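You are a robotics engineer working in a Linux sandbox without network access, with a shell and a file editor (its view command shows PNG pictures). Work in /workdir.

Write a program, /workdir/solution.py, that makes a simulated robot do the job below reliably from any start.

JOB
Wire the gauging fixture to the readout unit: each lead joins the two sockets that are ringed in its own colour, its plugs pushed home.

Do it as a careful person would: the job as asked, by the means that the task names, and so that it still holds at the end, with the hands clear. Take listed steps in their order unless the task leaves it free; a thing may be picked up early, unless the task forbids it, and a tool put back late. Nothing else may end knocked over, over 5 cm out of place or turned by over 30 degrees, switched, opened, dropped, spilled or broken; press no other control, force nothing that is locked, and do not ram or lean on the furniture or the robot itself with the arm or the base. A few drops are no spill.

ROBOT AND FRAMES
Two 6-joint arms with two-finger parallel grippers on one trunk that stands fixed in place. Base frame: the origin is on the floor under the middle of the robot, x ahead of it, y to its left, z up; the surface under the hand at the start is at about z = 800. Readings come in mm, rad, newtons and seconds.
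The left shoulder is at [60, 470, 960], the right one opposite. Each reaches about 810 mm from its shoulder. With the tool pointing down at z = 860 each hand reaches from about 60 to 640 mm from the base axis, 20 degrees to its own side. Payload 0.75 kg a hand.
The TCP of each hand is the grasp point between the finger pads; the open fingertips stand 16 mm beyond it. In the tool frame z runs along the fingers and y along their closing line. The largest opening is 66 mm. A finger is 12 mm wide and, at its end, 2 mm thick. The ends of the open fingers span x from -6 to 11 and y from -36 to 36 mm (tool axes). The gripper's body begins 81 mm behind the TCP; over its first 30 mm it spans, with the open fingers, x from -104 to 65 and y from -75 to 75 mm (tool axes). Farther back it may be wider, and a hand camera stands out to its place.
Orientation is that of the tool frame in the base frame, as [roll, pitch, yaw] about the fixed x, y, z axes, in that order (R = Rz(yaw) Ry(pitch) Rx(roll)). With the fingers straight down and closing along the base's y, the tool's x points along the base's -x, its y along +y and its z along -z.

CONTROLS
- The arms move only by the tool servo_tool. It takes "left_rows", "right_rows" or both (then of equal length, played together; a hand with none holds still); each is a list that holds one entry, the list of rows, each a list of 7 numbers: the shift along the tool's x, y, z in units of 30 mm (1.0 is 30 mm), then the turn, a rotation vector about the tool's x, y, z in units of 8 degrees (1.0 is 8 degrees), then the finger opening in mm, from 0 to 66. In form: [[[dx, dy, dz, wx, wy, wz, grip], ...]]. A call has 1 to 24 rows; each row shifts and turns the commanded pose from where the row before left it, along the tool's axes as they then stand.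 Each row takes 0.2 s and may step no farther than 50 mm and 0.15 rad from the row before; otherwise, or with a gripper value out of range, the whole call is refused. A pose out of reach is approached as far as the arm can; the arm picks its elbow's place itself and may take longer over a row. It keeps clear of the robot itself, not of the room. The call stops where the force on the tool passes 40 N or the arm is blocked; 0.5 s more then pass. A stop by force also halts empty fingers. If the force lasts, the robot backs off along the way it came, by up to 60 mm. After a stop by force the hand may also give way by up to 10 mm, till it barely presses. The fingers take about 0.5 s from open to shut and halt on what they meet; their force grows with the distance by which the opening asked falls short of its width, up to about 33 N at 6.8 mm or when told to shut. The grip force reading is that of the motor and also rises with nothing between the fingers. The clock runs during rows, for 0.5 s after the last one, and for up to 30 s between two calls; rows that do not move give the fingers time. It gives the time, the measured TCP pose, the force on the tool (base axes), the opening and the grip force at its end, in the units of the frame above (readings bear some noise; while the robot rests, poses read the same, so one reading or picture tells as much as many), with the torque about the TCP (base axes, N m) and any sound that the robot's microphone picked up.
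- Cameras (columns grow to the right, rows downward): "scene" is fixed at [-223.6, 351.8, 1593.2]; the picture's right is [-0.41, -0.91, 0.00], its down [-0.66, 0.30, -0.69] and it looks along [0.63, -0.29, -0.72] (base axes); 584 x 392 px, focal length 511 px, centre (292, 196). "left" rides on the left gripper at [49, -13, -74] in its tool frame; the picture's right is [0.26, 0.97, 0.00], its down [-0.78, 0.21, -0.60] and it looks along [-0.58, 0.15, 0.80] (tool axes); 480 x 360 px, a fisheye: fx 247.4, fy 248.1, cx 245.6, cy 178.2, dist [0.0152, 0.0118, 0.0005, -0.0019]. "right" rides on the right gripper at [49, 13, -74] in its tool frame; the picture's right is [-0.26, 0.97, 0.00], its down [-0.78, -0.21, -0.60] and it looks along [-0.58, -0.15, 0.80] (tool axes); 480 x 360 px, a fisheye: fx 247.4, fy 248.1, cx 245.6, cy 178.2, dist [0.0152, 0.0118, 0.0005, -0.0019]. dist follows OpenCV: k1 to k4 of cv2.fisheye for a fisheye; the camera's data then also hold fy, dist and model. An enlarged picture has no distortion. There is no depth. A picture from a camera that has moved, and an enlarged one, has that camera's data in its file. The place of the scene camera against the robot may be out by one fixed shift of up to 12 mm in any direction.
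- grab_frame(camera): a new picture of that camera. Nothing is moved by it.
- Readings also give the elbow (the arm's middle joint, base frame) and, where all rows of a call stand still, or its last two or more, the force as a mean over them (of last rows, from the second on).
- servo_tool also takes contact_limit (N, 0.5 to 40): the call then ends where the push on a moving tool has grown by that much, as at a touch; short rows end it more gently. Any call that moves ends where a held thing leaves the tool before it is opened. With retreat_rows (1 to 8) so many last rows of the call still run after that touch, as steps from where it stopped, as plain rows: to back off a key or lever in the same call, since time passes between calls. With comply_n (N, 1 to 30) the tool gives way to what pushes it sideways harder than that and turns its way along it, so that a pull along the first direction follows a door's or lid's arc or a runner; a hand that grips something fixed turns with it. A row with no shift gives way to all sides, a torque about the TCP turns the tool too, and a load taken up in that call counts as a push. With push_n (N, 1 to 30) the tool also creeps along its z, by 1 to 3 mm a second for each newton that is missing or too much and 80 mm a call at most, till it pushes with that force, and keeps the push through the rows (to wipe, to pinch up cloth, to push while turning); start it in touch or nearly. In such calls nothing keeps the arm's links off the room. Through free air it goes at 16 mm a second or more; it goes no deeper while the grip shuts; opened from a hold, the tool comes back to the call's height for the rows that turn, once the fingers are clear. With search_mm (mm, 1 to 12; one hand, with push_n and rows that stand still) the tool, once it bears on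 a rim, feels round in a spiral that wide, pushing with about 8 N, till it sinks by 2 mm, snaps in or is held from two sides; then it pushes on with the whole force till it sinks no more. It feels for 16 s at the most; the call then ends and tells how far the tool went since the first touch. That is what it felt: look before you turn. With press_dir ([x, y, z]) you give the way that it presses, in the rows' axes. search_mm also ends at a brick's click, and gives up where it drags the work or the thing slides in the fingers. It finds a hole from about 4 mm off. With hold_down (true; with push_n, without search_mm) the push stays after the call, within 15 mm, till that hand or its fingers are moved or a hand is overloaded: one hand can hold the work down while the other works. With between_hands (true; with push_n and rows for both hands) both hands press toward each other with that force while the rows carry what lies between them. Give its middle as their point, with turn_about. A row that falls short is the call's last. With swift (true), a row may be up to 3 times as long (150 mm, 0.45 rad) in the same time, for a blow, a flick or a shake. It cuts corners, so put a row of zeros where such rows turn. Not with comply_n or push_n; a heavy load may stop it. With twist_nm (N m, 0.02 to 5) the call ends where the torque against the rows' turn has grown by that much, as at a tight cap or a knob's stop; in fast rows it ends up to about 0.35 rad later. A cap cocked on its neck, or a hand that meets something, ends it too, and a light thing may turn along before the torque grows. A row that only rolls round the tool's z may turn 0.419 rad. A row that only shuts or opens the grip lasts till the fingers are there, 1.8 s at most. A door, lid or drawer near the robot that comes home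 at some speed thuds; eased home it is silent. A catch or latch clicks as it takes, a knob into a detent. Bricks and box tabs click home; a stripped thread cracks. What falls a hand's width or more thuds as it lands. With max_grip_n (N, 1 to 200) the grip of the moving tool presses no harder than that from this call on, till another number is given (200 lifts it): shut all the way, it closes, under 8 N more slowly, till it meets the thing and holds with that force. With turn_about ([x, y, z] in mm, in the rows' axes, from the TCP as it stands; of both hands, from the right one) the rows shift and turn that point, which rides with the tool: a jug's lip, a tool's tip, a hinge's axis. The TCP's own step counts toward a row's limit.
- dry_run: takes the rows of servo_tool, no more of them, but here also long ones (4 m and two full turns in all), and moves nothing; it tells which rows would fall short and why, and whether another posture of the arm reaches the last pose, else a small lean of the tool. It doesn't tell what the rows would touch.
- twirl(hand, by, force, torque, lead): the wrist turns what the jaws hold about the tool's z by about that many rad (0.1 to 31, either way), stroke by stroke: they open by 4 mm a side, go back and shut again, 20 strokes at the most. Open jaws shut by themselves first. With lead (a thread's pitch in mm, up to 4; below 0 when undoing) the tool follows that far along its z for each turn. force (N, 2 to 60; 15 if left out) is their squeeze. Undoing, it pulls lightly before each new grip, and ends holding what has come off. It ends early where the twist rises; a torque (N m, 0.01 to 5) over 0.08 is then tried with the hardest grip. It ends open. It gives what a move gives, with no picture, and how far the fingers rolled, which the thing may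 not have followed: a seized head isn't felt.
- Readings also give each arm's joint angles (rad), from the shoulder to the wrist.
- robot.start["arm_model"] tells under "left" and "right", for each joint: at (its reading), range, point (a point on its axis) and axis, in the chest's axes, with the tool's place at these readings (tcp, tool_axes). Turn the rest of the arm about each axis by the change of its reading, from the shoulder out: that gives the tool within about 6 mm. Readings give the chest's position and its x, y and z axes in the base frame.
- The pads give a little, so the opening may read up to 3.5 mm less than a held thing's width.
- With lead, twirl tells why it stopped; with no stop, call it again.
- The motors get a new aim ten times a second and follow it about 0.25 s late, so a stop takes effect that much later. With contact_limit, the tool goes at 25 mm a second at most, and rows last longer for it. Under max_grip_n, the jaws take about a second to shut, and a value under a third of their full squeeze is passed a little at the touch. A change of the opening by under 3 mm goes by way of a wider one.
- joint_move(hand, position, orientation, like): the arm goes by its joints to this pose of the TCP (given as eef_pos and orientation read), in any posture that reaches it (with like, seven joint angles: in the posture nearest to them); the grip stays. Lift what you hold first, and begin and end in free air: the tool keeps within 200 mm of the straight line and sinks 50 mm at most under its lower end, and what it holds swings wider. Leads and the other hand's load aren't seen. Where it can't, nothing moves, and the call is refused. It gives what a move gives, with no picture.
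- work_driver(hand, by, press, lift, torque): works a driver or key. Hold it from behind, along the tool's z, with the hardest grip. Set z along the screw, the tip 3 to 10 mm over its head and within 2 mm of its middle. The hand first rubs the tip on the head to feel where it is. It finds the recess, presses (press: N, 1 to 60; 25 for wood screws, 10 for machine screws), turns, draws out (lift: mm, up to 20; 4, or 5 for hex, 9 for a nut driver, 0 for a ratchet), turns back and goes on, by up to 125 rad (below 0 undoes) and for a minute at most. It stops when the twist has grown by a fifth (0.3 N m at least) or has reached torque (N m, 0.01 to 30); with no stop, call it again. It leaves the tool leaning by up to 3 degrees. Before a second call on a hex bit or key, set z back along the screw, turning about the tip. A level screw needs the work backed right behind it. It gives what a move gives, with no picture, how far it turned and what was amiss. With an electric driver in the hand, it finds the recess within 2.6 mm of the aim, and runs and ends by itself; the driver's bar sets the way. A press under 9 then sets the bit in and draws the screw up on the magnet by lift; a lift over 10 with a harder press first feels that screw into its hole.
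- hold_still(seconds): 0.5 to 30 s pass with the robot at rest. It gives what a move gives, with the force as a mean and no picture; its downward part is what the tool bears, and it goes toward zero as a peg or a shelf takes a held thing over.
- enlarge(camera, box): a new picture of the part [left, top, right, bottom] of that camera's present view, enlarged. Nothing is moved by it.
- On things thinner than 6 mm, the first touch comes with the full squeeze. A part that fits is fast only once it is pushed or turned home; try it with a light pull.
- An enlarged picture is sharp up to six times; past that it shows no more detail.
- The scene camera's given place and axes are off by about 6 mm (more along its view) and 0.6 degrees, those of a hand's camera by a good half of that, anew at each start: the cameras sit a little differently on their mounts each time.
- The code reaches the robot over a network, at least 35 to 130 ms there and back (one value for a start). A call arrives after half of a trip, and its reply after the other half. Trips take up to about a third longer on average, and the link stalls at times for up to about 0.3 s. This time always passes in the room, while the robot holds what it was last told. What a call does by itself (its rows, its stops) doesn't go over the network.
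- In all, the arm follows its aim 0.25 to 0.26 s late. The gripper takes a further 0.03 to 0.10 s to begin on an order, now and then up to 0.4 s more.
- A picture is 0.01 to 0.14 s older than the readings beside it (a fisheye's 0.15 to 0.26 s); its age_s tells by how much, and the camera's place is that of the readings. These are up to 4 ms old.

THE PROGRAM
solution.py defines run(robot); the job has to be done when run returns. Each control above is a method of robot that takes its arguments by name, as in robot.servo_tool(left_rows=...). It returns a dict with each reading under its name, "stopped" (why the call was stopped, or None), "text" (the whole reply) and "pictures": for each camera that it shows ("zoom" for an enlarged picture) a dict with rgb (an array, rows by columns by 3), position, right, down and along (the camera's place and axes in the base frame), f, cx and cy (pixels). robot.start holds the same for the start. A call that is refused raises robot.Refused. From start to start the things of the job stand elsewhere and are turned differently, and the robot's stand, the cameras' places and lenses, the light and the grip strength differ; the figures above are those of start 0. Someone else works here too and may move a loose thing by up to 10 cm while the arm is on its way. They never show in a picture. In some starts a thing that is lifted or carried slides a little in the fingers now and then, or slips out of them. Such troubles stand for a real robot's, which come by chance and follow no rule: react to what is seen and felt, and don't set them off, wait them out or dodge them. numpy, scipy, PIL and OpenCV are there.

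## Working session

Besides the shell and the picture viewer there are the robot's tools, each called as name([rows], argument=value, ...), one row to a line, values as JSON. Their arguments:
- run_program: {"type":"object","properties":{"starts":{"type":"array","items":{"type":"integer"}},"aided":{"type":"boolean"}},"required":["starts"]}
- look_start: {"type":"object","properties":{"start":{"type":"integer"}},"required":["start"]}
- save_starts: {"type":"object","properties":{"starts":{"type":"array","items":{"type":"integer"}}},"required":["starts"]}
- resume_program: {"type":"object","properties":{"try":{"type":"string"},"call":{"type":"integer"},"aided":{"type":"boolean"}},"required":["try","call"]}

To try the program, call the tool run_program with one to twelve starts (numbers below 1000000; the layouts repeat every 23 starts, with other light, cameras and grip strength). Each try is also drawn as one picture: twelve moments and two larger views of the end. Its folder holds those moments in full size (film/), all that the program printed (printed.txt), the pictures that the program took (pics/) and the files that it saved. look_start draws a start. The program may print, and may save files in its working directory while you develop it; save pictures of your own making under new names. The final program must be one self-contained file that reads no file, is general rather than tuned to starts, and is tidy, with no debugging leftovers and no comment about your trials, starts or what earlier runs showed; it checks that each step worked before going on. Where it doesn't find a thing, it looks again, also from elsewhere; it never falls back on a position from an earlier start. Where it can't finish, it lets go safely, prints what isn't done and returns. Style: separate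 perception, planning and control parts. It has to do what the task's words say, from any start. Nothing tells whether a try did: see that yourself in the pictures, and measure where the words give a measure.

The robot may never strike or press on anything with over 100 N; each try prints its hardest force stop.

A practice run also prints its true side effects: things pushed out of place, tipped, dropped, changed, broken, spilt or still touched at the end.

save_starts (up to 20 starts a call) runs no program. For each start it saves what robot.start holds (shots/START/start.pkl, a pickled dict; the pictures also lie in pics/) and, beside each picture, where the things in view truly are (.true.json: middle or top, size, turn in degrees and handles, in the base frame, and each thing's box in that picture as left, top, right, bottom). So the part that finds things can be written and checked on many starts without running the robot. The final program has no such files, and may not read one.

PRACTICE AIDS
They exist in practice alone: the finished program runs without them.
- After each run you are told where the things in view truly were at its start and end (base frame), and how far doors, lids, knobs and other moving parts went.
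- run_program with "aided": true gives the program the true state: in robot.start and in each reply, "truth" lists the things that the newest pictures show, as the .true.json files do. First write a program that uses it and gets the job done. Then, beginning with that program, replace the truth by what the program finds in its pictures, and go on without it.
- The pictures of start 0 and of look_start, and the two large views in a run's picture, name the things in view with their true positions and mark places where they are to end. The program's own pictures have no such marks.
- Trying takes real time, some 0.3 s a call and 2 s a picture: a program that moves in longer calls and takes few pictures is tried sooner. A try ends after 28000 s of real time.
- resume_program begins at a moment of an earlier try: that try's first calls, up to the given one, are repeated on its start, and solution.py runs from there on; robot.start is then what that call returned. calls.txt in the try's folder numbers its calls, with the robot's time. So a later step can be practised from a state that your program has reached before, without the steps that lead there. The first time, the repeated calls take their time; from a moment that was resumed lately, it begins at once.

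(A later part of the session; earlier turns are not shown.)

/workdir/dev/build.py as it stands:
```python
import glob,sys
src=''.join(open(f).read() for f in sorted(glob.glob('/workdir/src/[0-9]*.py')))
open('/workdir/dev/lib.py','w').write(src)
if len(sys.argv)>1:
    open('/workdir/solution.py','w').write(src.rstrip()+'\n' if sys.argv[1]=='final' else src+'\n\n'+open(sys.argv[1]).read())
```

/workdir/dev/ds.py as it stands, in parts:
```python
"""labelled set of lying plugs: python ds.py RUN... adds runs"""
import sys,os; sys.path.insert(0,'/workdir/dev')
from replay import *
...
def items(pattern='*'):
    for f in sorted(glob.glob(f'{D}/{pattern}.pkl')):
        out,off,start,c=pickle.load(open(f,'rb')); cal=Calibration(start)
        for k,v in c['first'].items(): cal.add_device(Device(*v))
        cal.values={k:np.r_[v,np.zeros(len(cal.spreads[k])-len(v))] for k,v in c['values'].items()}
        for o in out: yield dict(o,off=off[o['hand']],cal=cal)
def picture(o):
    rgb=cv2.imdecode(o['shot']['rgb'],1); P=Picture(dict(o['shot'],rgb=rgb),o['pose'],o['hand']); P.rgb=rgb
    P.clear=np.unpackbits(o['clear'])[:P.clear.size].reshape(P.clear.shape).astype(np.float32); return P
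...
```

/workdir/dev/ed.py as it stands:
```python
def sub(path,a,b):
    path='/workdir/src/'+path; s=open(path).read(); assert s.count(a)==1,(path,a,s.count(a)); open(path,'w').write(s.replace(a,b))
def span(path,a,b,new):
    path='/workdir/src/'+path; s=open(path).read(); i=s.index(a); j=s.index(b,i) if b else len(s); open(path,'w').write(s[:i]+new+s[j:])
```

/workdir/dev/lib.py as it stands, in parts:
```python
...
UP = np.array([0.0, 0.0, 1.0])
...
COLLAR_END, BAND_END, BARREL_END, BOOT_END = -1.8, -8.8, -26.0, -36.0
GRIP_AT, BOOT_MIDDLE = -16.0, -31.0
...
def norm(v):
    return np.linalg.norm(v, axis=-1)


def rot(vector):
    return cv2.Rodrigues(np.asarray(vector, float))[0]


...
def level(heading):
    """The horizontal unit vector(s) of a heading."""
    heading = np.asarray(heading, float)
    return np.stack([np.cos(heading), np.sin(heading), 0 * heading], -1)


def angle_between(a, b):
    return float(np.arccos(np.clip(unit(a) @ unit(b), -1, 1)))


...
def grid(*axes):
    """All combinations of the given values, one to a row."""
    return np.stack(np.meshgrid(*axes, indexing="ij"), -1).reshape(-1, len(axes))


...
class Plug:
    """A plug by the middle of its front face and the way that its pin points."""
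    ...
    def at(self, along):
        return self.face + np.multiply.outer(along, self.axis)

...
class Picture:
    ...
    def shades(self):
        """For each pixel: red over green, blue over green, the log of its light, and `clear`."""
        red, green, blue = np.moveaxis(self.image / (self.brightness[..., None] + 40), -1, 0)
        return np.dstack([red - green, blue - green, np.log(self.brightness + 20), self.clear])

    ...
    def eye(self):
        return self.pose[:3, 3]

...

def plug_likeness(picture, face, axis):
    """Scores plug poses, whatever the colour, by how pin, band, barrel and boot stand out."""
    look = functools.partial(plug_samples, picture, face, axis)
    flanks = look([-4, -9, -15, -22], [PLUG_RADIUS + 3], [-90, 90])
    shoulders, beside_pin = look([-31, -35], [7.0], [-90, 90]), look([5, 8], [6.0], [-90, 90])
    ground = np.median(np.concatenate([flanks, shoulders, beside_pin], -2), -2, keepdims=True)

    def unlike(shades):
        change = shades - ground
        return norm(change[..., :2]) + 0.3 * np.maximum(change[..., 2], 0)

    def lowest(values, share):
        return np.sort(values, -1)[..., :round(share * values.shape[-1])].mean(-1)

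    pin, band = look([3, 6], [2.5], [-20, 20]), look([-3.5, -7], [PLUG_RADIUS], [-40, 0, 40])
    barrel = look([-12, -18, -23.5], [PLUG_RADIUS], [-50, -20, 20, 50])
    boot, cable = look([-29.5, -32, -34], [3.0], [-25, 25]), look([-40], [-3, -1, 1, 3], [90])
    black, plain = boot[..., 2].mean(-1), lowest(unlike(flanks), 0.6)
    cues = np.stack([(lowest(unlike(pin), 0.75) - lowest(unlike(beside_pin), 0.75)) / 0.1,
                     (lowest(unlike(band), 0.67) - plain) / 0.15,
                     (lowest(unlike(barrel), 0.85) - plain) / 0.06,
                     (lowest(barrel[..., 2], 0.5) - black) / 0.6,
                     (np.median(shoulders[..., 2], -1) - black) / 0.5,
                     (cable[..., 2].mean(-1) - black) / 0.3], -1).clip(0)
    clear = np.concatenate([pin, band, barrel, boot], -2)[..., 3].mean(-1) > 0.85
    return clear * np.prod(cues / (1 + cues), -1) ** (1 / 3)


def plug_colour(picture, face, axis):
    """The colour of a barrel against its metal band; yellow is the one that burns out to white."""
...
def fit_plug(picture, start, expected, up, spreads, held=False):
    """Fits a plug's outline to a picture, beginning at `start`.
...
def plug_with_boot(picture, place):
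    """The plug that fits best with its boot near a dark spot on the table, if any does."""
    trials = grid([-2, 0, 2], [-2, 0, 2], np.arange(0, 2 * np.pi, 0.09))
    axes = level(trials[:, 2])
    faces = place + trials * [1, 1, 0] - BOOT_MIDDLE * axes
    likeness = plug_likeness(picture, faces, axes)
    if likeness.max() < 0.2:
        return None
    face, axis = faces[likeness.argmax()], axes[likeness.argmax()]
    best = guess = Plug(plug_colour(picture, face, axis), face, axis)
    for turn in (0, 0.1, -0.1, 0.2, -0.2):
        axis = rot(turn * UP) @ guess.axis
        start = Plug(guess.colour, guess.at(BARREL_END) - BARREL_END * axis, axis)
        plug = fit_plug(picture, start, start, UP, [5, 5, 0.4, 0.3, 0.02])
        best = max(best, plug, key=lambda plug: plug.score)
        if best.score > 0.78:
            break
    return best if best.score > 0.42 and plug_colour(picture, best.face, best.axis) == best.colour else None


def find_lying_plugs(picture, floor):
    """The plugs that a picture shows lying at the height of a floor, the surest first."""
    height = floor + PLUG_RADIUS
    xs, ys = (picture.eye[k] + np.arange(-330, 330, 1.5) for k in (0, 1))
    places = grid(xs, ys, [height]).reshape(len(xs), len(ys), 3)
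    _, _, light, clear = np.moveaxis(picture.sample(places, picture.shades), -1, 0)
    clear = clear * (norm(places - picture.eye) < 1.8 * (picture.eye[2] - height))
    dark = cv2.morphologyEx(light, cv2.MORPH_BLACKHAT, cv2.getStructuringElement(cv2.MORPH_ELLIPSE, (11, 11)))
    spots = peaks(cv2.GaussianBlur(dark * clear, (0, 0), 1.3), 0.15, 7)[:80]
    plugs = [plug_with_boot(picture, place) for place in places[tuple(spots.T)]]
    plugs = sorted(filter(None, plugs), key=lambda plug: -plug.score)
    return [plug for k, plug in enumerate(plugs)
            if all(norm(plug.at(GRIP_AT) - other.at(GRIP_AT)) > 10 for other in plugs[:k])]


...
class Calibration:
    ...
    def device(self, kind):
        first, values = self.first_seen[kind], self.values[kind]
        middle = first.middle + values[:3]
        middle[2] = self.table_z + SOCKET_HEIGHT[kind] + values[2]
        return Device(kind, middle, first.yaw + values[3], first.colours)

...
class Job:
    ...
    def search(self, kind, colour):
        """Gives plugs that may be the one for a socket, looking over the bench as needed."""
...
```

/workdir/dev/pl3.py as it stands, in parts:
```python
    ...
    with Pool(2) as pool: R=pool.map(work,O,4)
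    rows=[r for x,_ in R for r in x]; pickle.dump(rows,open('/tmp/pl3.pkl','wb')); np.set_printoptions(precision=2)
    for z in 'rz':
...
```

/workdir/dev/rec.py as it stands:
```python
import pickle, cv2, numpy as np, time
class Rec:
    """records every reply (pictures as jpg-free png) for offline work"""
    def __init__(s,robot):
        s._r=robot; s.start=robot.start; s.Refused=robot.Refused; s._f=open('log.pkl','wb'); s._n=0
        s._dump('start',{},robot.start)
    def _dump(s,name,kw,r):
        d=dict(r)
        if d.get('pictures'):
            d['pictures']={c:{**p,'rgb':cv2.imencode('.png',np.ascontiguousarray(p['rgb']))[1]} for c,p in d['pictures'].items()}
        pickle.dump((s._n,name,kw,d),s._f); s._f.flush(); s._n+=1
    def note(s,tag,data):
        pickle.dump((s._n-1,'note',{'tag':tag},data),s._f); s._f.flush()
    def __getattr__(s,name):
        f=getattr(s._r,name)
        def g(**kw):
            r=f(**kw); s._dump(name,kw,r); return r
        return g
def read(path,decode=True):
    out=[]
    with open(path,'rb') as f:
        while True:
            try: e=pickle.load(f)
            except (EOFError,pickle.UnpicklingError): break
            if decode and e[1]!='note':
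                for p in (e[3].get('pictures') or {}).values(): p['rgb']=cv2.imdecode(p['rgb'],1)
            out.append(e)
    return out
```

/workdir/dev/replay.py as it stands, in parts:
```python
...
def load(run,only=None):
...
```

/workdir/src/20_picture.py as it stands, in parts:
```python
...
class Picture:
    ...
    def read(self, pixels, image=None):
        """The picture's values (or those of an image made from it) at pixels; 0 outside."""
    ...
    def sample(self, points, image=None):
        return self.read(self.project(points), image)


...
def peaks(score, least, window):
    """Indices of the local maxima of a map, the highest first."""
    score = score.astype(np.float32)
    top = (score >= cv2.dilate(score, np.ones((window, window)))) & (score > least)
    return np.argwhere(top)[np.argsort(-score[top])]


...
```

View /workdir/view/a.png

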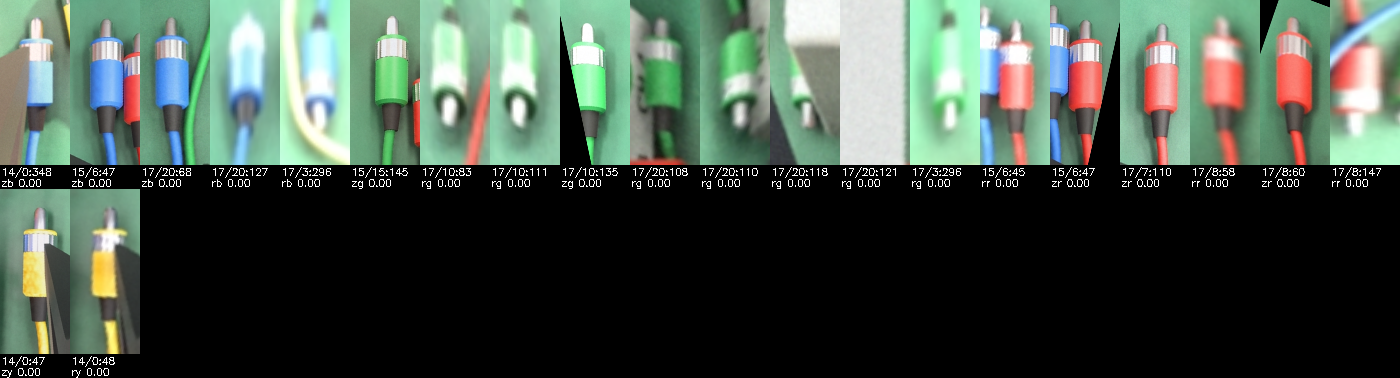

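```bash
cd /workdir; cat > /tmp/t.py <<'EOF'
import sys; sys.path.insert(0,'/workdir/dev')
from ds import *
np.set_printoptions(precision=2)
rows=pickle.load(open('/tmp/pl3.pkl','rb')); O={(o['run'].replace('_start','/'),o['n']):o for o in items()}
for r in rows:
    if r[0]!='miss': continue
    o=O[r[1][:2]]; picture_=P=picture(o); p=r[5]; height=o['z']+6.5
    xs, ys = (P.eye[k] + np.arange(-330, 330, 1.5) for k in (0, 1))
    places = grid(xs, ys, [height]).reshape(len(xs), len(ys), 3)
    _, _, light, clear = np.moveaxis(P.sample(places, P.shades), -1, 0)
    clear = clear * (norm(places - P.eye) < 1.8 * (P.eye[2] - height))
    dark = cv2.morphologyEx(light, cv2.MORPH_BLACKHAT, cv2.getStructuringElement(cv2.MORPH_ELLIPSE, (11, 11)))
    S = places[tuple(peaks(cv2.GaussianBlur(dark * clear, (0, 0), 1.3), 0.15, 7)[:200].T)]
    g=max((fit_plug(P,s,s,UP,[5,5,.4,.3,.02]) for s in [Plug(p.colour,p.face+[a,b,0],p.axis) for a in(-2,0,2) for b in (-2,0,2)]),key=lambda g:g.score)
    k=norm(S-g.at(-31.)).argmin(); place=S[k]
    trials = grid([-2, 0, 2], [-2, 0, 2], np.arange(0, 2 * np.pi, 0.09)); axes = level(trials[:, 2]); faces = place + trials * [1, 1, 0] - BOOT_MIDDLE * axes
    l = plug_likeness(P, faces, axes); b=l.argmax()
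    print(r[1],p.colour[0],'fit %.2f like %.2f'%(g.score,plug_likeness(P,g.face,g.axis)),'spot',k,np.array([(place-g.face)@g.axis,(place-g.face)@np.cross(UP,g.axis)]),'best %.2f deg %.0f'%(l[b],np.degrees(angle_between(axes[b],g.axis))),plug_colour(P,faces[b],axes[b]))
EOF
python /tmp/t.py
```

```text
('014/0', 47, 'z') y fit 0.77 like 0.00 spot 1 [-30.91   1.21] best 0.39 deg 2 yellow
('014/0', 48, 'r') y fit 0.80 like 0.00 spot 6 [-29.48   0.78] best 0.26 deg 177 yellow
('014/0', 348, 'z') b fit 0.77 like 0.00 spot 0 [-28.99  -1.46] best 0.41 deg 172 green
('015/15', 145, 'z') g fit 0.92 like 0.36 spot 2 [-28.25  -3.52] best 0.38 deg 11 green
('015/6', 45, 'r') r fit 0.87 like 0.36 spot 0 [-25.29  10.1 ] best 0.40 deg 1 blue
('015/6', 47, 'z') r fit 0.87 like 0.00 spot 0 [-31.18   2.99] best 0.45 deg 19 red
('015/6', 47, 'z') b fit 0.92 like 0.35 spot 0 [-36.9  -10.84] best 0.45 deg 18 red
('017/10', 83, 'r') g fit 0.30 like 0.00 spot 2 [-27.13  -2.67] best 0.37 deg 29 yellow
('017/10', 111, 'r') g fit 0.28 like 0.06 spot 5 [-26.69  -3.13] best 0.18 deg 7 yellow
('017/10', 135, 'z') g fit 0.74 like 0.00 spot 2 [-28.58  -3.59] best 0.34 deg 18 green
('017/20', 68, 'z') b fit 0.92 like 0.47 spot 0 [-31.04  -2.91] best 0.45 deg 10 blue
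('017/20', 108, 'r') g fit 0.75 like 0.25 spot 6 [-31.72  -3.88] best 0.30 deg 147 yellow
('017/20', 110, 'r') g fit 0.49 like 0.00 spot 6 [-28.9    5.42] best 0.26 deg 13 yellow
('017/20', 118, 'r') g fit 0.36 like 0.00 spot 34 [-25.5   -1.51] best 0.00 deg 111 yellow
('017/20', 121, 'r') g fit 0.00 like 0.00 spot 59 [-49.82 -11.76] best 0.12 deg 177 red
('017/20', 127, 'r') b fit 0.49 like 0.31 spot 4 [-28.67   5.02] best 0.32 deg 1 blue
('017/3', 296, 'r') g fit 0.31 like 0.00 spot 15 [-27.28   6.42] best 0.14 deg 15 green
('017/3', 296, 'r') b fit 0.34 like 0.00 spot 25 [-26.28  -3.68] best 0.12 deg 8 yellow
('017/7', 110, 'z') r fit 0.95 like 0.41 spot 0 [-29.32   3.21] best 0.42 deg 5 red
('017/8', 58, 'r') r fit 0.70 like 0.39 spot 1 [-30.14  -3.06] best 0.43 deg 10 red
('017/8', 60, 'z') r fit 0.82 like 0.45 spot 0 [-29.67  -1.49] best 0.48 deg 8 red
('017/8', 147, 'r') r fit 0.33 like 0.00 spot 4 [-15.63  14.27] best 0.32 deg 36 red
```

```bash
cd /workdir; cat > /tmp/e.py <<'EOF'
import sys; sys.path.insert(0,'/workdir/dev')
from ed import *
f='24_plugs.py'
sub(f,'''def plug_likeness(''','''def blackness(shades):
    """High for dark grey, lower for what is light or, like a shadow on the mat, coloured."""
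    return -shades[..., 2] - 1.5 * norm(shades[..., :2])


def plug_likeness(''')
sub(f,'black, plain = boot[..., 2].mean(-1),','black, plain = blackness(boot).mean(-1),')
sub(f,'''                     (lowest(barrel[..., 2], 0.5) - black) / 0.6,
                     (np.median(shoulders[..., 2], -1) - black) / 0.5,
                     (cable[..., 2].mean(-1) - black) / 0.3], -1).clip(0)''','''                     (black + lowest(-blackness(barrel), 0.5)) / 1.0,
                     (black - np.median(blackness(shoulders), -1)) / 0.8,
                     (black - blackness(cable).mean(-1)) / 0.6], -1).clip(0)''')
sub(f,'''    _, _, light, clear = np.moveaxis(picture.sample(places, picture.shades), -1, 0)
    clear = clear * (norm(places - picture.eye) < 1.8 * (picture.eye[2] - height))
    dark = cv2.morphologyEx(light, cv2.MORPH_BLACKHAT, cv2.getStructuringElement(cv2.MORPH_ELLIPSE, (11, 11)))
    spots = peaks(cv2.GaussianBlur(dark * clear, (0, 0), 1.3), 0.15, 7)[:80]
''','''    shades = picture.sample(places, picture.shades)
    clear = shades[..., 3] * (norm(places - picture.eye) < 1.8 * (picture.eye[2] - height))
    disc = cv2.getStructuringElement(cv2.MORPH_ELLIPSE, (11, 11))
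    dark = cv2.morphologyEx(blackness(shades), cv2.MORPH_TOPHAT, disc)
    spots = peaks(cv2.GaussianBlur(dark * clear, (0, 0), 1.2), 0.25, 5)[:80]
''')
sub(f,'''    for turn in (0, 0.1, -0.1, 0.2, -0.2):
        axis = rot(turn * UP) @ guess.axis
        start = Plug(guess.colour, guess.at(BARREL_END) - BARREL_END * axis, axis)
''','''    for turn, pivot in [(0, 0), *grid([0.1, -0.1], [BOOT_MIDDLE, BAND_END]), (0.2, GRIP_AT), (-0.2, GRIP_AT)]:
        axis = rot(turn * UP) @ guess.axis
        start = Plug(guess.colour, guess.at(pivot) - pivot * axis, axis)
''')
EOF
python /tmp/e.py; python dev/build.py; export OMP_NUM_THREADS=1 OPENBLAS_NUM_THREADS=1; time python dev/pl3.py 1; python - <<'EOF'
import sys,pickle; sys.path.insert(0,'/workdir/dev')
from lib import *
print([(r[1],r[2][0]) for r in pickle.load(open('/tmp/pl3.pkl','rb')) if r[0]=='miss'])
EOF
```

```text
r red 66 miss 3 score [0.52 0.6  0.81] deg [1.1 2.5 8. ] bad []
r yellow 72 miss 2 score [0.54 0.62 0.75] deg [ 1.1  3.  12.2] bad []
r green 77 miss 9 score [0.57 0.66 0.79] deg [1.  1.7 5.4] bad []
r blue 51 miss 1 score [0.44 0.6  0.8 ] deg [ 1.   2.7 13.3] bad []
z red 51 miss 0 score [0.89 0.93 0.95] deg [0.8 1.6 3.1] bad []
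z yellow 48 miss 1 score [0.66 0.72 0.89] deg [0.9 1.8 3.3] bad []
z green 46 miss 1 score [0.72 0.77 0.9 ] deg [0.9 1.4 2.2] bad []
z blue 43 miss 1 score [0.77 0.9  0.92] deg [1.  1.4 2.8] bad []
373 pictures 0.45 s
[(('014/0', 48, 'r'), 'y'), (('014/0', 304, 'r'), 'g'), (('014/0', 348, 'z'), 'b'), (('014/0', 644, 'r'), 'r'), (('014/0', 1069, 'r'), 'y'), (('017/10', 83, 'r'), 'g'), (('017/10', 111, 'r'), 'g'), (('017/10', 135, 'z'), 'g'), (('017/13', 150, 'z'), 'y'), (('017/20', 108, 'r'), 'g'), (('017/20', 118, 'r'), 'g'), (('017/20', 121, 'r'), 'g'), (('017/3', 130, 'r'), 'g'), (('017/3', 130, 'r'), 'r'), (('017/3', 168, 'r'), 'g'), (('017/3', 168, 'r'), 'r'), (('017/3', 296, 'r'), 'g'), (('017/3', 296, 'r'), 'b')]
real	1m27.780s
user	2m50.046s
sys	0m2.009s
```

```bash
cd /workdir; cat > dev/sum.py <<'EOF'
import sys,glob,re,numpy as np
for d in sorted(glob.glob(f'/workdir/runs/{sys.argv[1]}*')):
    T=open(d+'/my.txt').read().splitlines(); g=lambda k:[l for l in T if k in l]
    f=lambda k,p:np.array([float(re.search(p,l).group(1)) for l in g(k) if re.search(p,l)] or [np.nan])
    gaps=f('socketed',r'gap (\S+)'); sc=f('socketed',r'score (\S+)'); ok=sc>.4
    print(d.split('/')[-1],'t',T[-1].split()[1],'fit',f(' fit ',r'-> (\S+)').max(),'held',f('find_held',r' s(\S+)>').min(),'d',max([np.abs(np.array(re.search(r' d\[(.*?)\]',l).group(1).split(),float)).max() for l in g('line_up -> ')] or [0]),
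      'snapgap',*np.percentile(f('push -> True',r'(\S+?) ?\] '),[0,100]).round(1),'insp',*(np.percentile(gaps[ok],[0,100]) if ok.any() else []),'low',sc[~ok].tolist()[:6],'looks',len(g('note_plugs')))
    for l in T:
        if 'SETBACK' in l and 'no loose' not in l or '-> False' in l or ('   !' in l and not l.rstrip().endswith('servo_tool  snap')) or 'Error' in l: print('     ',l[:170])
EOF
python dev/sum.py 017; sed -n '/^198/,/^216/p' runs/017_start3/my.txt | cut -c1-160; grep -E "socketed|inspect" runs/017_start3/my.txt | cut -c1-150 | head -14
```

```text
017_start1 t 404.7 fit 0.3 held 0.87 d 1.2 snapgap 0.3 1.3 insp -0.1 2.1 low [0.21] looks 13
017_start10 t 431.2 fit 0.33 held 0.92 d 1.5 snapgap -1.7 -0.5 insp -0.7 1.2 low [] looks 21
017_start13 t 421.1 fit 0.36 held 0.82 d 1.4 snapgap -0.6 0.7 insp 0.3 1.1 low [] looks 11
      201 371.4 enter -> False [-1.   0.6  8.9]  w11.6
017_start14 t 392.5 fit 0.32 held 0.82 d 1.0 snapgap -0.4 1.7 insp -0.5 0.3 low [] looks 12
017_start2 t 410.4 fit 0.2 held 0.96 d 0.9 snapgap -2.7 -0.2 insp -0.3 1.3 low [] looks 13
017_start20 t 566.1 fit 0.38 held 0.92 d 0.7 snapgap 0.7 1.4 insp -0.2 0.6 low [0.16, 0.08, 0.11] looks 25
017_start21 t 395.0 fit 0.2 held 0.84 d 1.2 snapgap 0.9 1.8 insp -0.2 1.2 low [] looks 10
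017_start3 t 900.3 fit 0.24 held 0.9 d 0.9 snapgap 0.8 1.4 insp 0.1 1.7 low [0.13, 0.18, 0.18, 0.18, 0.23, 0.2] looks 79
      257 595.7    ! servo_tool  pop, thud
          if self.reply['t']>CAP: raise RuntimeError('practice cap')
      RuntimeError: practice cap
017_start5 t 386.6 fit 0.28 held 0.86 d 1.3 snapgap 0.9 1.6 insp -0.2 0.6 low [] looks 10
017_start7 t 888.2 fit 0.2 held 0.88 d 1.0 snapgap -4.1 0.9 insp -0.2 0.5 low [0.13, 0.13, 0.13, 0.25, 0.13, 0.2] looks 59
017_start8 t 795.4 fit 0.29 held 0.9 d 1.2 snapgap -1.0 -0.1 insp -0.1 1.2 low [0.16, 0.11, 0.08, 0.16, 0.1, 0.1] looks 53
017_start9 t 538.9 fit 0.23 held 0.73 d 1.3 snapgap -1.5 0.2 insp -0.6 1.4 low [0.21, 0.15, 0.2] looks 27
198 472.7 note_plugs -> [<y [376.5 320.4 806.7] h96 p-1 s0.66>] 
198 472.7 close_in <y [374.6 321.2 807. ] h103 p1 s0.38> fixture 21.00 -> [<y [376.5 320.4 806.7] h96 p-1 s0.66> <G l o21 lean22 roll6>] 
201 476.7 settle -> 0.94 [ 1.3  1.4 -0.5]
203 479.6 take -> <y [16.1 -0.5 17.7] h-0 p24 s0.66> 11.6
205 484.6 find_held_plug -> <y [15.5  0.2 17.9] h0 p22 s0.96> 
205 484.6 line_up -> <I <y [15.5  0.2 17.9] h0 p22 s0.96> d[ 0.  -0.1  0. ] side[-0.21, 0.98, 0.0]> 
208 488.4 settle -> 1.60 [-1.5 -0.1 -0.8]
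209 490.0 enter -> True [-1.6  0.5  6.1]  w11.6
210 491.7    ! servo_tool  snap
210 491.7 push -> True [-1.2  0.1  0.9] snap w11.6
211 492.7 withstands_pull -> True [-1.3 -0.   0.9] snap w11.6
213 495.2 connect fixture yellow -> None 
216 503.1 note_plugs -> [<r [291.2 278.7 807. ] h90 p0 s0.64> <b [324.8 283.3 807.3] h90 p0 s0.45>] 
233 534.1    socketed blue gap 7.1 score 0.13
233 534.1    socketed green gap 0.3 score 0.18
233 534.1    socketed red gap 0.3 score 0.69
233 534.1    socketed yellow gap 1.0 score 0.75
235 538.0    socketed blue gap 6.1 score 0.18
235 538.0    socketed green gap -0.5 score 0.18
237 542.4    socketed blue gap -0.2 score 0.23
237 542.4    socketed green gap 6.8 score 0.20
237 542.4 inspect fixture -> None [('fixture', 'blue'), ('fixture', 'green')]
242 558.6    socketed blue gap 0.1 score 0.92
242 558.6    socketed green gap 0.2 score 0.85
242 558.6    socketed red gap 0.2 score 0.92
242 558.6    socketed yellow gap 0.3 score 0.84
242 558.6 inspect readout -> None [('fixture', 'blue'), ('fixture', 'green')]
```

```bash
cd /workdir; grep -E "survey|enter|push|line_up" runs/017_start7/my.txt | cut -c1-210 | grep -v line_up; grep -E "survey|push" runs/017_start2/my.txt | cut -c1-210;  sed -n '/^199/,/^207/p' runs/017_start13/my.txt | cut -c1-140; python - <<'EOF'
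import sys; sys.path.insert(0,'/workdir/dev')
from replay import *
L,cal,Ps=load('017_start3',lambda n:False)
for n,name,kw,d in L[252:260]:
    if name=='servo_tool': print(n,list(kw),len(list(kw.values())[0][0]),d['left_eef_pos'],d['right_eef_pos'],np.round(d['left_joint angles'],1),d.get('heard'))
EOF
```

```text
 38  74.3 survey fixture -> None <fixture [428.8 152.2 867.4] -0.004>[ 0.  -0.   0.3  0.6 -0.7  1.2  0.   1.  -0.5 -0.2 -0.1  0.2  0.3 -0.9 -0.5  0.3 -0.2 -0.2]800.39
 86 179.3 survey readout -> None <readout [ 397.  -128.2  829.7] -0.020>[-0.   0.   0.3 -5.2  0.7 -2.6 -2.4  4.4  2.9 -0.1 -0.1  0.2  0.6 -0.6  0.9 -0.2  0.2 -0.4]800.21
103 212.7 enter -> True [-0.1 -0.3  6.6]  w11.5
104 214.5 push -> True [-0.5 -0.3 -0.1] snap w11.5
120 241.6 enter -> True [-0.7  0.4  6.6]  w11.5
121 243.5 push -> True [-0.8  0.4  0.2] snap w11.5
136 269.4 enter -> True [-0.6  0.6  6.7]  w11.5
137 271.2 push -> True [-0.7  0.8  0.6] snap w11.5
157 305.1 enter -> True [-0.9  1.2  6.9]  w11.5
158 307.1 push -> True [-0.9  1.2  0.9] snap w11.5
177 345.4 enter -> True [-1.7  1.   5.1]  w11.5
178 347.2 push -> True [-1.7  1.2  0.1] snap w11.5
193 374.2 enter -> True [-1.4  1.2  4.6]  w11.5
194 375.8 push -> True [-1.2  1.2  0.1] snap w11.5
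253 525.7 enter -> True [-1.5  0.6  4.6]  w11.5
254 527.7 push -> True [-1.5  1.6 -4.1] snap w11.5
 23  52.0 survey fixture -> None <fixture [436.2 205.1 868.5] 0.001>[-0.   0.2 -0.3 -0.2 -2.2  0.6 -0.9  4.   1.3 -0.   0.  -0.   2.2 -0.4 -0.3  0.   0.3 -0.1]801.32
 44 102.8 survey readout -> None <readout [391.3 -60.4 830. ] 0.009>[-0.   0.1 -0.3  1.8 -1.  -0.3 -3.7  0.1  5.1 -0.2 -0.1  0.   1.6 -0.   0.8  0.  -0.1 -0. ]800.71
 60 138.1 push -> True [-0.8  0.9 -1.1] snap w11.7
 79 171.0 push -> True [-1.   1.  -1.1] snap w11.7
102 216.7 push -> True [-0.9  1.7 -2.7] snap w11.7
117 243.6 push -> True [-0.6  1.2 -0.2] snap w11.7
138 285.2 push -> True [ 0.4  0.5 -1.3] snap w11.7
154 314.4 push -> True [ 0.4  2.2 -1.1] snap w11.7
170 342.6 push -> True [ 0.7  2.  -1. ] snap w11.3
188 373.3 push -> True [ 0.8  1.7 -0.8] snap w11.7
253 ['left_rows'] 10 [309.4, 311.0, 893.7] [334.8, -496.9, 1088.6] [ 0.7  0.1  0.   2.1 -0.2  1.2 -0.8] None
255 ['left_rows'] 14 [308.7, 43.1, 891.9] [334.8, -497.0, 1089.0] [ 1.1  0.7  0.   1.  -0.1  1.6 -0.5] None
257 ['left_rows'] 18 [312.8, 400.8, 894.5] [335.0, -497.4, 1089.4] [ 0.4 -0.1  0.   2.3 -0.3  1.1 -1. ] pop, thud
259 ['left_rows'] 24 [347.6, 104.9, 899.3] [335.0, -497.5, 1089.7] [0.9 0.4 0.  1.6 0.  1.1 1.7] None
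```

```bash
cd /workdir; ls runs/017_start1/film | tail -4; python - <<'EOF'
import cv2,glob,numpy as np
f=sorted(glob.glob('/workdir/runs/017_start1/film/*')); 
im=cv2.imread('/workdir/runs/017_start1/film.png'); print(im.shape)
h=im.shape[0]; cv2.imwrite('/workdir/view/a.png',im[int(h*.55):])
EOF
```

```text
08_226s.png
09_283s.png
10_331s.png
11_405s.png
(1000, 1280, 3)
```

View /workdir/view/a.png

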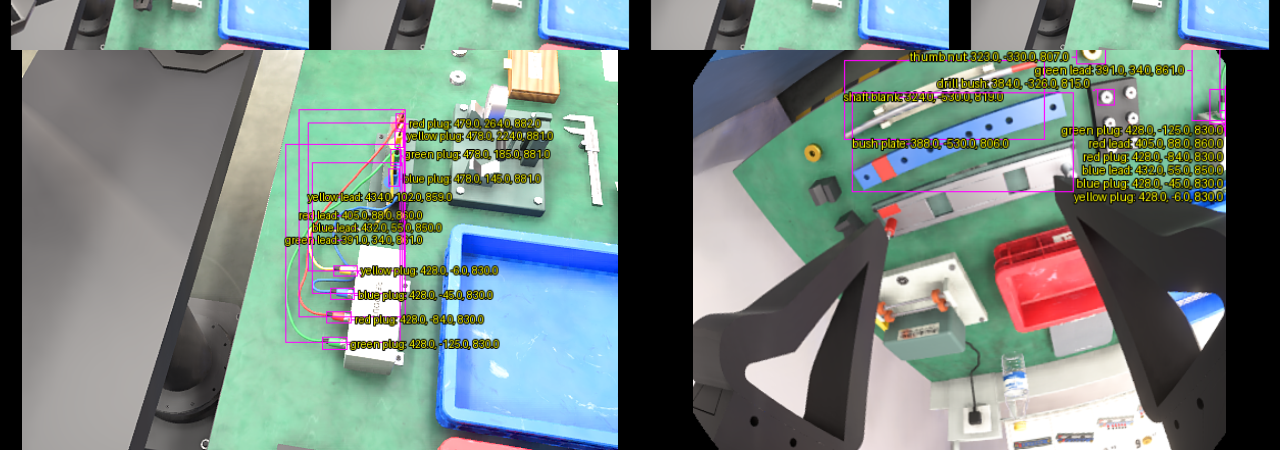

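```bash
cd /workdir; python - <<'EOF'
import sys; sys.path.insert(0,'/workdir/dev')
from replay import *
L,cal,Ps=load('017_start7',lambda n:False)
last=None
for n,name,kw,d in L[245:]:
    for t in d.get('truth') or []:
        if t['name']=='red plug' and t['centre'][1]>100 and (t['centre'],t['yaw'])!=last: last=t['centre'],t['yaw']; print(n,{k:v for k,v in t.items() if k not in('name','box')})
for r in ('017_start1','017_start10','017_start14','017_start21'):
    L,cal,Ps=load(r,lambda n:False); seen={}
    for n,name,kw,d in L[-14:]:
        for t in d.get('truth') or []:
            if t['name'].endswith('lead'): seen[t['name']]=t
    print(r,[{k:v for k,v in t.items() if k not in('name','box','yaw')} for t in seen.values()][:4],cal.device('readout').middle)
EOF
sed -n '/^24[0-9]/,/^258/p' runs/017_start7/my.txt | cut -c1-150; grep "socketed red" runs/017_start7/my.txt; sed -n '/^19[0-9]/,/^21[0-9]/p' runs/017_start13/my.txt | cut -c1-140 | tail -12
```

```text
245 {'centre': [257.0, 260.0, 807.0], 'size': [13.0, 13.0, 46.0], 'yaw': 15.0, 'tilt': 90, 'foot_top_z': [798.0, 815.0]}
247 {'centre': [259.0, 262.0, 806.0], 'size': [13.0, 13.0, 46.0], 'yaw': 15.0, 'tilt': 90, 'foot_top_z': [798.0, 815.0]}
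248 {'centre': [263.0, 247.0, 851.0], 'size': [13.0, 13.0, 46.0], 'yaw': 15.0, 'tilt': 90, 'foot_top_z': [843.0, 860.0]}
249 {'centre': [430.0, 213.0, 910.0], 'size': [13.0, 13.0, 46.0], 'yaw': -42.0, 'tilt': 1, 'foot_top_z': [887.0, 933.0]}
251 {'centre': [429.0, 214.0, 894.0], 'size': [13.0, 13.0, 46.0], 'yaw': -42.0, 'tilt': 1, 'foot_top_z': [871.0, 917.0]}
252 {'centre': [430.0, 215.0, 892.0], 'size': [13.0, 13.0, 46.0], 'yaw': -41.0, 'tilt': 1, 'foot_top_z': [869.0, 915.0]}
253 {'centre': [429.0, 214.0, 887.0], 'size': [13.0, 13.0, 46.0], 'yaw': -41.0, 'tilt': 2, 'foot_top_z': [864.0, 910.0]}
254 {'centre': [428.0, 215.0, 881.0], 'size': [13.0, 13.0, 46.0], 'yaw': -43.0, 'tilt': 1, 'foot_top_z': [858.0, 904.0]}
256 {'centre': [428.0, 215.0, 881.0], 'size': [13.0, 13.0, 46.0], 'yaw': -42.0, 'tilt': 1, 'foot_top_z': [858.0, 904.0]}
282 {'centre': [427.0, 213.0, 882.0], 'size': [13.0, 13.0, 46.0], 'yaw': -43.0, 'tilt': 6, 'foot_top_z': [859.0, 906.0]}
334 {'centre': [427.0, 213.0, 883.0], 'size': [13.0, 13.0, 46.0], 'yaw': -44.0, 'tilt': 6, 'foot_top_z': [859.0, 906.0]}
017_start1 [{'centre': [391.0, 34.0, 861.0], 'corners': [[479.0, 184.0, 902.0], [479.0, 184.0, 902.0], [356.0, -100.0, 820.0], [407.0, -125.0, 830.0]], 'top_z': 933.0}, {'centre': [405.0, 88.0, 860.0], 'corners': [[479.0, 262.0, 902.0], [479.0, 262.0, 902.0], [365.0, -68.0, 825.0], [407.0, -84.0, 830.0]], 'top_z': 924.0}, {'centre': [432.0, 55.0, 850.0], 'corners': [[479.0, 145.0, 902.0], [479.0, 145.0, 902.0], [377.0, -39.0, 827.0], [407.0, -45.0, 831.0]], 'top_z': 934.0}, {'centre': [434.0, 102.0, 859.0], 'corners': [[480.0, 220.0, 921.0], [478.0, 224.0, 902.0], [359.0, 30.0, 843.0], [407.0, -6.0, 831.0]], 'top_z': 938.0}] [451.9 -66.1 831.7]
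017_start10 [{'centre': [387.0, -67.0, 862.0], 'corners': [[477.0, 85.0, 902.0], [477.0, 85.0, 902.0], [355.0, -201.0, 820.0], [407.0, -225.0, 830.0]], 'top_z': 932.0}, {'centre': [415.0, -18.0, 878.0], 'corners': [[476.0, 166.0, 902.0], [474.0, 166.0, 912.0], [376.0, -180.0, 830.0], [406.0, -186.0, 831.0]], 'top_z': 925.0}, {'centre': [397.0, -10.0, 843.0], 'corners': [[477.0, 47.0, 902.0], [376.0, 68.0, 832.0], [376.0, -139.0, 830.0], [407.0, -144.0, 831.0]], 'top_z': 927.0}, {'centre': [432.0, -13.0, 865.0], 'corners': [[477.0, 126.0, 902.0], [474.0, 125.0, 916.0], [375.0, -96.0, 827.0], [436.0, -107.0, 806.0]], 'top_z': 941.0}] [ 435.5 -168.4  830.8]
017_start14 [{'centre': [391.0, -69.0, 864.0], 'corners': [[478.0, 84.0, 902.0], [478.0, 84.0, 902.0], [351.0, -199.0, 820.0], [407.0, -225.0, 830.0]], 'top_z': 934.0}, {'centre': [420.0, -13.0, 868.0], 'corners': [[479.0, 164.0, 902.0], [479.0, 164.0, 902.0], [366.0, -168.0, 826.0], [407.0, -185.0, 831.0]], 'top_z': 931.0}, {'centre': [422.0, -37.0, 848.0], 'corners': [[478.0, 46.0, 902.0], [390.0, 14.0, 816.0], [380.0, -143.0, 826.0], [407.0, -146.0, 830.0]], 'top_z': 935.0}, {'centre': [412.0, -1.0, 856.0], 'corners': [[481.0, 121.0, 921.0], [479.0, 124.0, 902.0], [327.0, -79.0, 819.0], [407.0, -106.0, 830.0]], 'top_z': 939.0}] [ 443.9 -164.4  830.8]
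017_start21 [{'centre': [441.0, -18.0, 863.0], 'corners': [[528.0, 135.0, 902.0], [528.0, 135.0, 902.0], [400.0, -142.0, 818.0], [457.0, -175.0, 829.0]], 'top_z': 932.0}, {'centre': [453.0, 40.0, 865.0], 'corners': [[528.0, 214.0, 902.0], [528.0, 214.0, 902.0], [423.0, -125.0, 826.0], [457.0, -134.0, 830.0]], 'top_z': 923.0}, {'centre': [479.0, 13.0, 842.0], 'corners': [[528.0, 95.0, 902.0], [452.0, 70.0, 817.0], [427.0, -88.0, 825.0], [457.0, -95.0, 830.0]], 'top_z': 930.0}, {'centre': [476.0, 63.0, 862.0], 'corners': [[531.0, 171.0, 921.0], [529.0, 174.0, 902.0], [415.0, -34.0, 837.0], [457.0, -55.0, 831.0]], 'top_z': 944.0}] [ 492.2 -117.4  830.1]
241 498.3 note_plugs -> [] 
241 498.3 connect fixture yellow -> None 
244 510.6 note_plugs -> [<r [255.2 270.1 806.8] h105 p-0 s0.75>] 
244 510.6 close_in <r [255.4 269.3 806.8] h106 p0 s0.31> fixture 21.00 -> [<r [255.2 270.1 806.8] h105 p-0 s0.75> <G l o21 lean30 roll0>] 
246 513.5 settle -> 0.68 [ 1.  -0.8  0.4]
248 516.4 take -> <r [17.5 -0.5 21.1] h-0 p30 s0.75> 11.5
250 521.6 find_held_plug -> <r [19.4  0.1 22.2] h-0 p28 s0.98> 
250 521.6 line_up -> <I <r [19.4  0.1 22.2] h-0 p28 s0.98> d[0.1 0.7 0. ] side[-0.4, 0.92, 0.0]> 
252 524.3 settle -> 0.80 [-0.2  0.7 -0.6]
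253 525.7 enter -> True [-1.5  0.6  4.6]  w11.5
254 527.7    ! servo_tool  snap
254 527.7 push -> True [-1.5  1.6 -4.1] snap w11.5
255 528.8 withstands_pull -> True [-1.6  1.6 -4.2] snap w11.5
257 531.2 connect fixture red -> None 
260 539.2    socketed blue gap 0.4 score 0.69
260 539.2    socketed green gap 0.3 score 0.61
260 539.2    socketed red gap 0.0 score 0.77
260 539.2    socketed yellow gap 5.1 score 0.13
262 543.1    socketed yellow gap -1.2 score 0.13
264 547.5    socketed yellow gap -0.9 score 0.13
264 547.5 inspect fixture -> None [('fixture', 'yellow')]
269 563.5    socketed blue gap 0.3 score 0.92
269 563.5    socketed green gap 0.2 score 0.84
269 563.5    socketed red gap 0.3 score 0.92
269 563.5    socketed yellow gap 0.3 score 0.84
269 563.5 inspect readout -> None [('fixture', 'yellow')]
273 576.8 note_plugs -> [] 
275 580.2 note_plugs -> [] 
277 585.2 note_plugs -> [] 
279 589.7 note_plugs -> [] 
281 597.2 note_plugs -> [] 
284 606.0 note_plugs -> [] 
287 616.3 note_plugs -> [] 
289 620.8 note_plugs -> [] 
292 632.1 note_plugs -> [] 
295 644.1 note_plugs -> [] 
298 654.3 note_plugs -> [] 
302 668.4 note_plugs -> [] 
304 672.2 note_plugs -> [] 
306 676.9 note_plugs -> [] 
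308 681.4 note_plugs -> [] 
308 681.4 connect fixture yellow -> None 
312 695.8    socketed blue gap 0.5 score 0.70
312 695.8    socketed green gap 0.4 score 0.67
312 695.8    socketed red gap 0.5 score 0.25
312 695.8    socketed yellow gap -1.9 score 0.13
314 699.8    socketed red gap 2.4 score 0.20
314 699.8    socketed yellow gap -1.1 score 0.21
316 704.1    socketed red gap -0.2 score 0.70
316 704.1    socketed yellow gap -1.4 score 0.18
316 704.1 inspect fixture -> None [('fixture', 'yellow')]
321 720.3    socketed blue gap 0.1 score 0.92
321 720.3    socketed green gap 0.1 score 0.85
321 720.3    socketed red gap 0.2 score 0.93
321 720.3    socketed yellow gap 0.2 score 0.82
321 720.3 inspect readout -> None [('fixture', 'yellow')]
325 734.0 note_plugs -> [] 
327 737.3 note_plugs -> [] 
329 742.6 note_plugs -> [] 
331 747.3 note_plugs -> [] 
333 754.9 note_plugs -> [] 
336 763.7 note_plugs -> [] 
339 774.2 note_plugs -> [] 
341 778.9 note_plugs -> [] 
344 790.7 note_plugs -> [] 
347 803.2 note_plugs -> [] 
350 813.8 note_plugs -> [] 
354 827.9 note_plugs -> [] 
356 832.0 note_plugs -> [] 
358 836.7 note_plugs -> [] 
360 840.9 note_plugs -> [] 
360 840.9 connect fixture yellow -> None 
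364 855.4    socketed blue gap 0.2 score 0.69
364 855.4    socketed green gap -0.0 score 0.56
364 855.4    socketed red gap 8.3 score 0.23
364 855.4    socketed yellow gap -1.6 score 0.15
366 859.3    socketed red gap 7.8 score 0.20
366 859.3    socketed yellow gap 4.9 score 0.20
368 863.8    socketed red gap 0.3 score 0.84
368 863.8    socketed yellow gap 2.5 score 0.15
368 863.8 inspect fixture -> None [('fixture', 'yellow')]
373 880.0    socketed blue gap 0.2 score 0.90
373 880.0    socketed green gap 0.2 score 0.85
373 880.0    socketed red gap 0.3 score 0.92
373 880.0    socketed yellow gap 0.3 score 0.85
373 880.0 inspect readout -> None [('fixture', 'yellow')]
375 888.2 cpu 107
260 539.2    socketed red gap 0.0 score 0.77
269 563.5    socketed red gap 0.3 score 0.92
312 695.8    socketed red gap 0.5 score 0.25
314 699.8    socketed red gap 2.4 score 0.20
316 704.1    socketed red gap -0.2 score 0.70
321 720.3    socketed red gap 0.2 score 0.93
364 855.4    socketed red gap 8.3 score 0.23
366 859.3    socketed red gap 7.8 score 0.20
368 863.8    socketed red gap 0.3 score 0.84
373 880.0    socketed red gap 0.3 score 0.92
191 353.4 take -> <r [18.7  1.2 19.5] h-0 p23 s0.89> 11.6
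194 359.7 find_held_plug -> <r [19.5 -0.1 20. ] h-0 p23 s1.00> 
194 359.7 line_up -> <I <r [19.5 -0.1 20. ] h-0 p23 s1.00> d[ 1.  -1.4  0. ] side[-0.21, 0.98, 0.0]> 
197 363.1 settle -> 1.10 [0.5 0.9 0.8]
201 371.4 enter -> False [-1.   0.6  8.9]  w11.6
204 374.4 find_held_plug -> <r [19.6 -0.1 19.3] h-0 p22 s1.00> 
204 374.4 line_up -> <I <r [19.6 -0.1 19.3] h-0 p22 s1.00> d[ 0.4 -0.9  0. ] side[-0.21, 0.98, 0.0]> 
207 377.8 settle -> 1.21 [ 0.7  0.8 -1.7]
210 382.9 enter -> True [-1.5  2.1  5.8]  w11.6
```

```bash
cd /workdir; cat > dev/moved.py <<'EOF'
import sys,glob; sys.path.insert(0,'/workdir/dev')
from rec import read; import numpy as np
for d in sorted(glob.glob(f'/workdir/runs/{sys.argv[1]}*')):
    known={};out=[]
    for n,name,kw,r in read(d+'/log.pkl',decode=False):
        for t in r.get('truth') or []:
            p=np.array(t['centre'])
            if t['name'].endswith('lead') or (t['name'].endswith('plug') and p[2]>812): continue
            K=known.setdefault(t['name'],[]); 
            if K and min(np.linalg.norm(p-k) for k in K)>15 and (t['name'].endswith('plug') and (len(K)>1 or abs(p[1]-K[0][1])<200) or n>60 and len(K)==1 and t['name']not in('drill bush','thumb nut')): out.append(f"{n}:{t['name'][:8]}{(p-min(K,key=lambda k:np.linalg.norm(p-k))).astype(int).tolist()}")
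            K.append(p) if not K or min(np.linalg.norm(p-k) for k in K)>5 else None
    print(d.split('/')[-1],*out[:8])
EOF
python dev/moved.py 017; python - <<'EOF'
import sys,glob; sys.path.insert(0,'/workdir/dev')
from rec import read
L=read('/workdir/runs/017_start1/log.pkl',decode=False); print(sorted({t['name'] for e in L for t in e[3].get('truth') or []}))
EOF
```

```text
017_start1 53:yellow p[-16, -4, 1]
017_start10 122:green pl[0, -42, 1]
017_start13 58:yellow p[-16, -4, 0] 96:red plug[-7, -43, 1]
017_start14 52:yellow p[-16, -1, 1]
017_start2
017_start20 72:green pl[9, 16, 6] 73:green pl[82, 121, -3]
017_start21 57:yellow p[-15, -3, 1]
017_start3 257:yellow p[-148, -3, -1]
017_start5
017_start7 98:yellow p[-15, 0, 1] 151:green pl[-8, -87, 1]
017_start8 174:green pl[4, 21, 1] 175:green pl[24, 48, 0]
017_start9
['10 mm GO ring gauge', '8 mm GO ring gauge', 'blue lead', 'blue plug', 'bush plate', 'dial arm', 'dial needle', 'dial plunger', 'drill bush', 'green lead', 'green plug', 'red lead', 'red plug', 'shaft blank', 'thumb nut', 'yellow lead', 'yellow plug']
```

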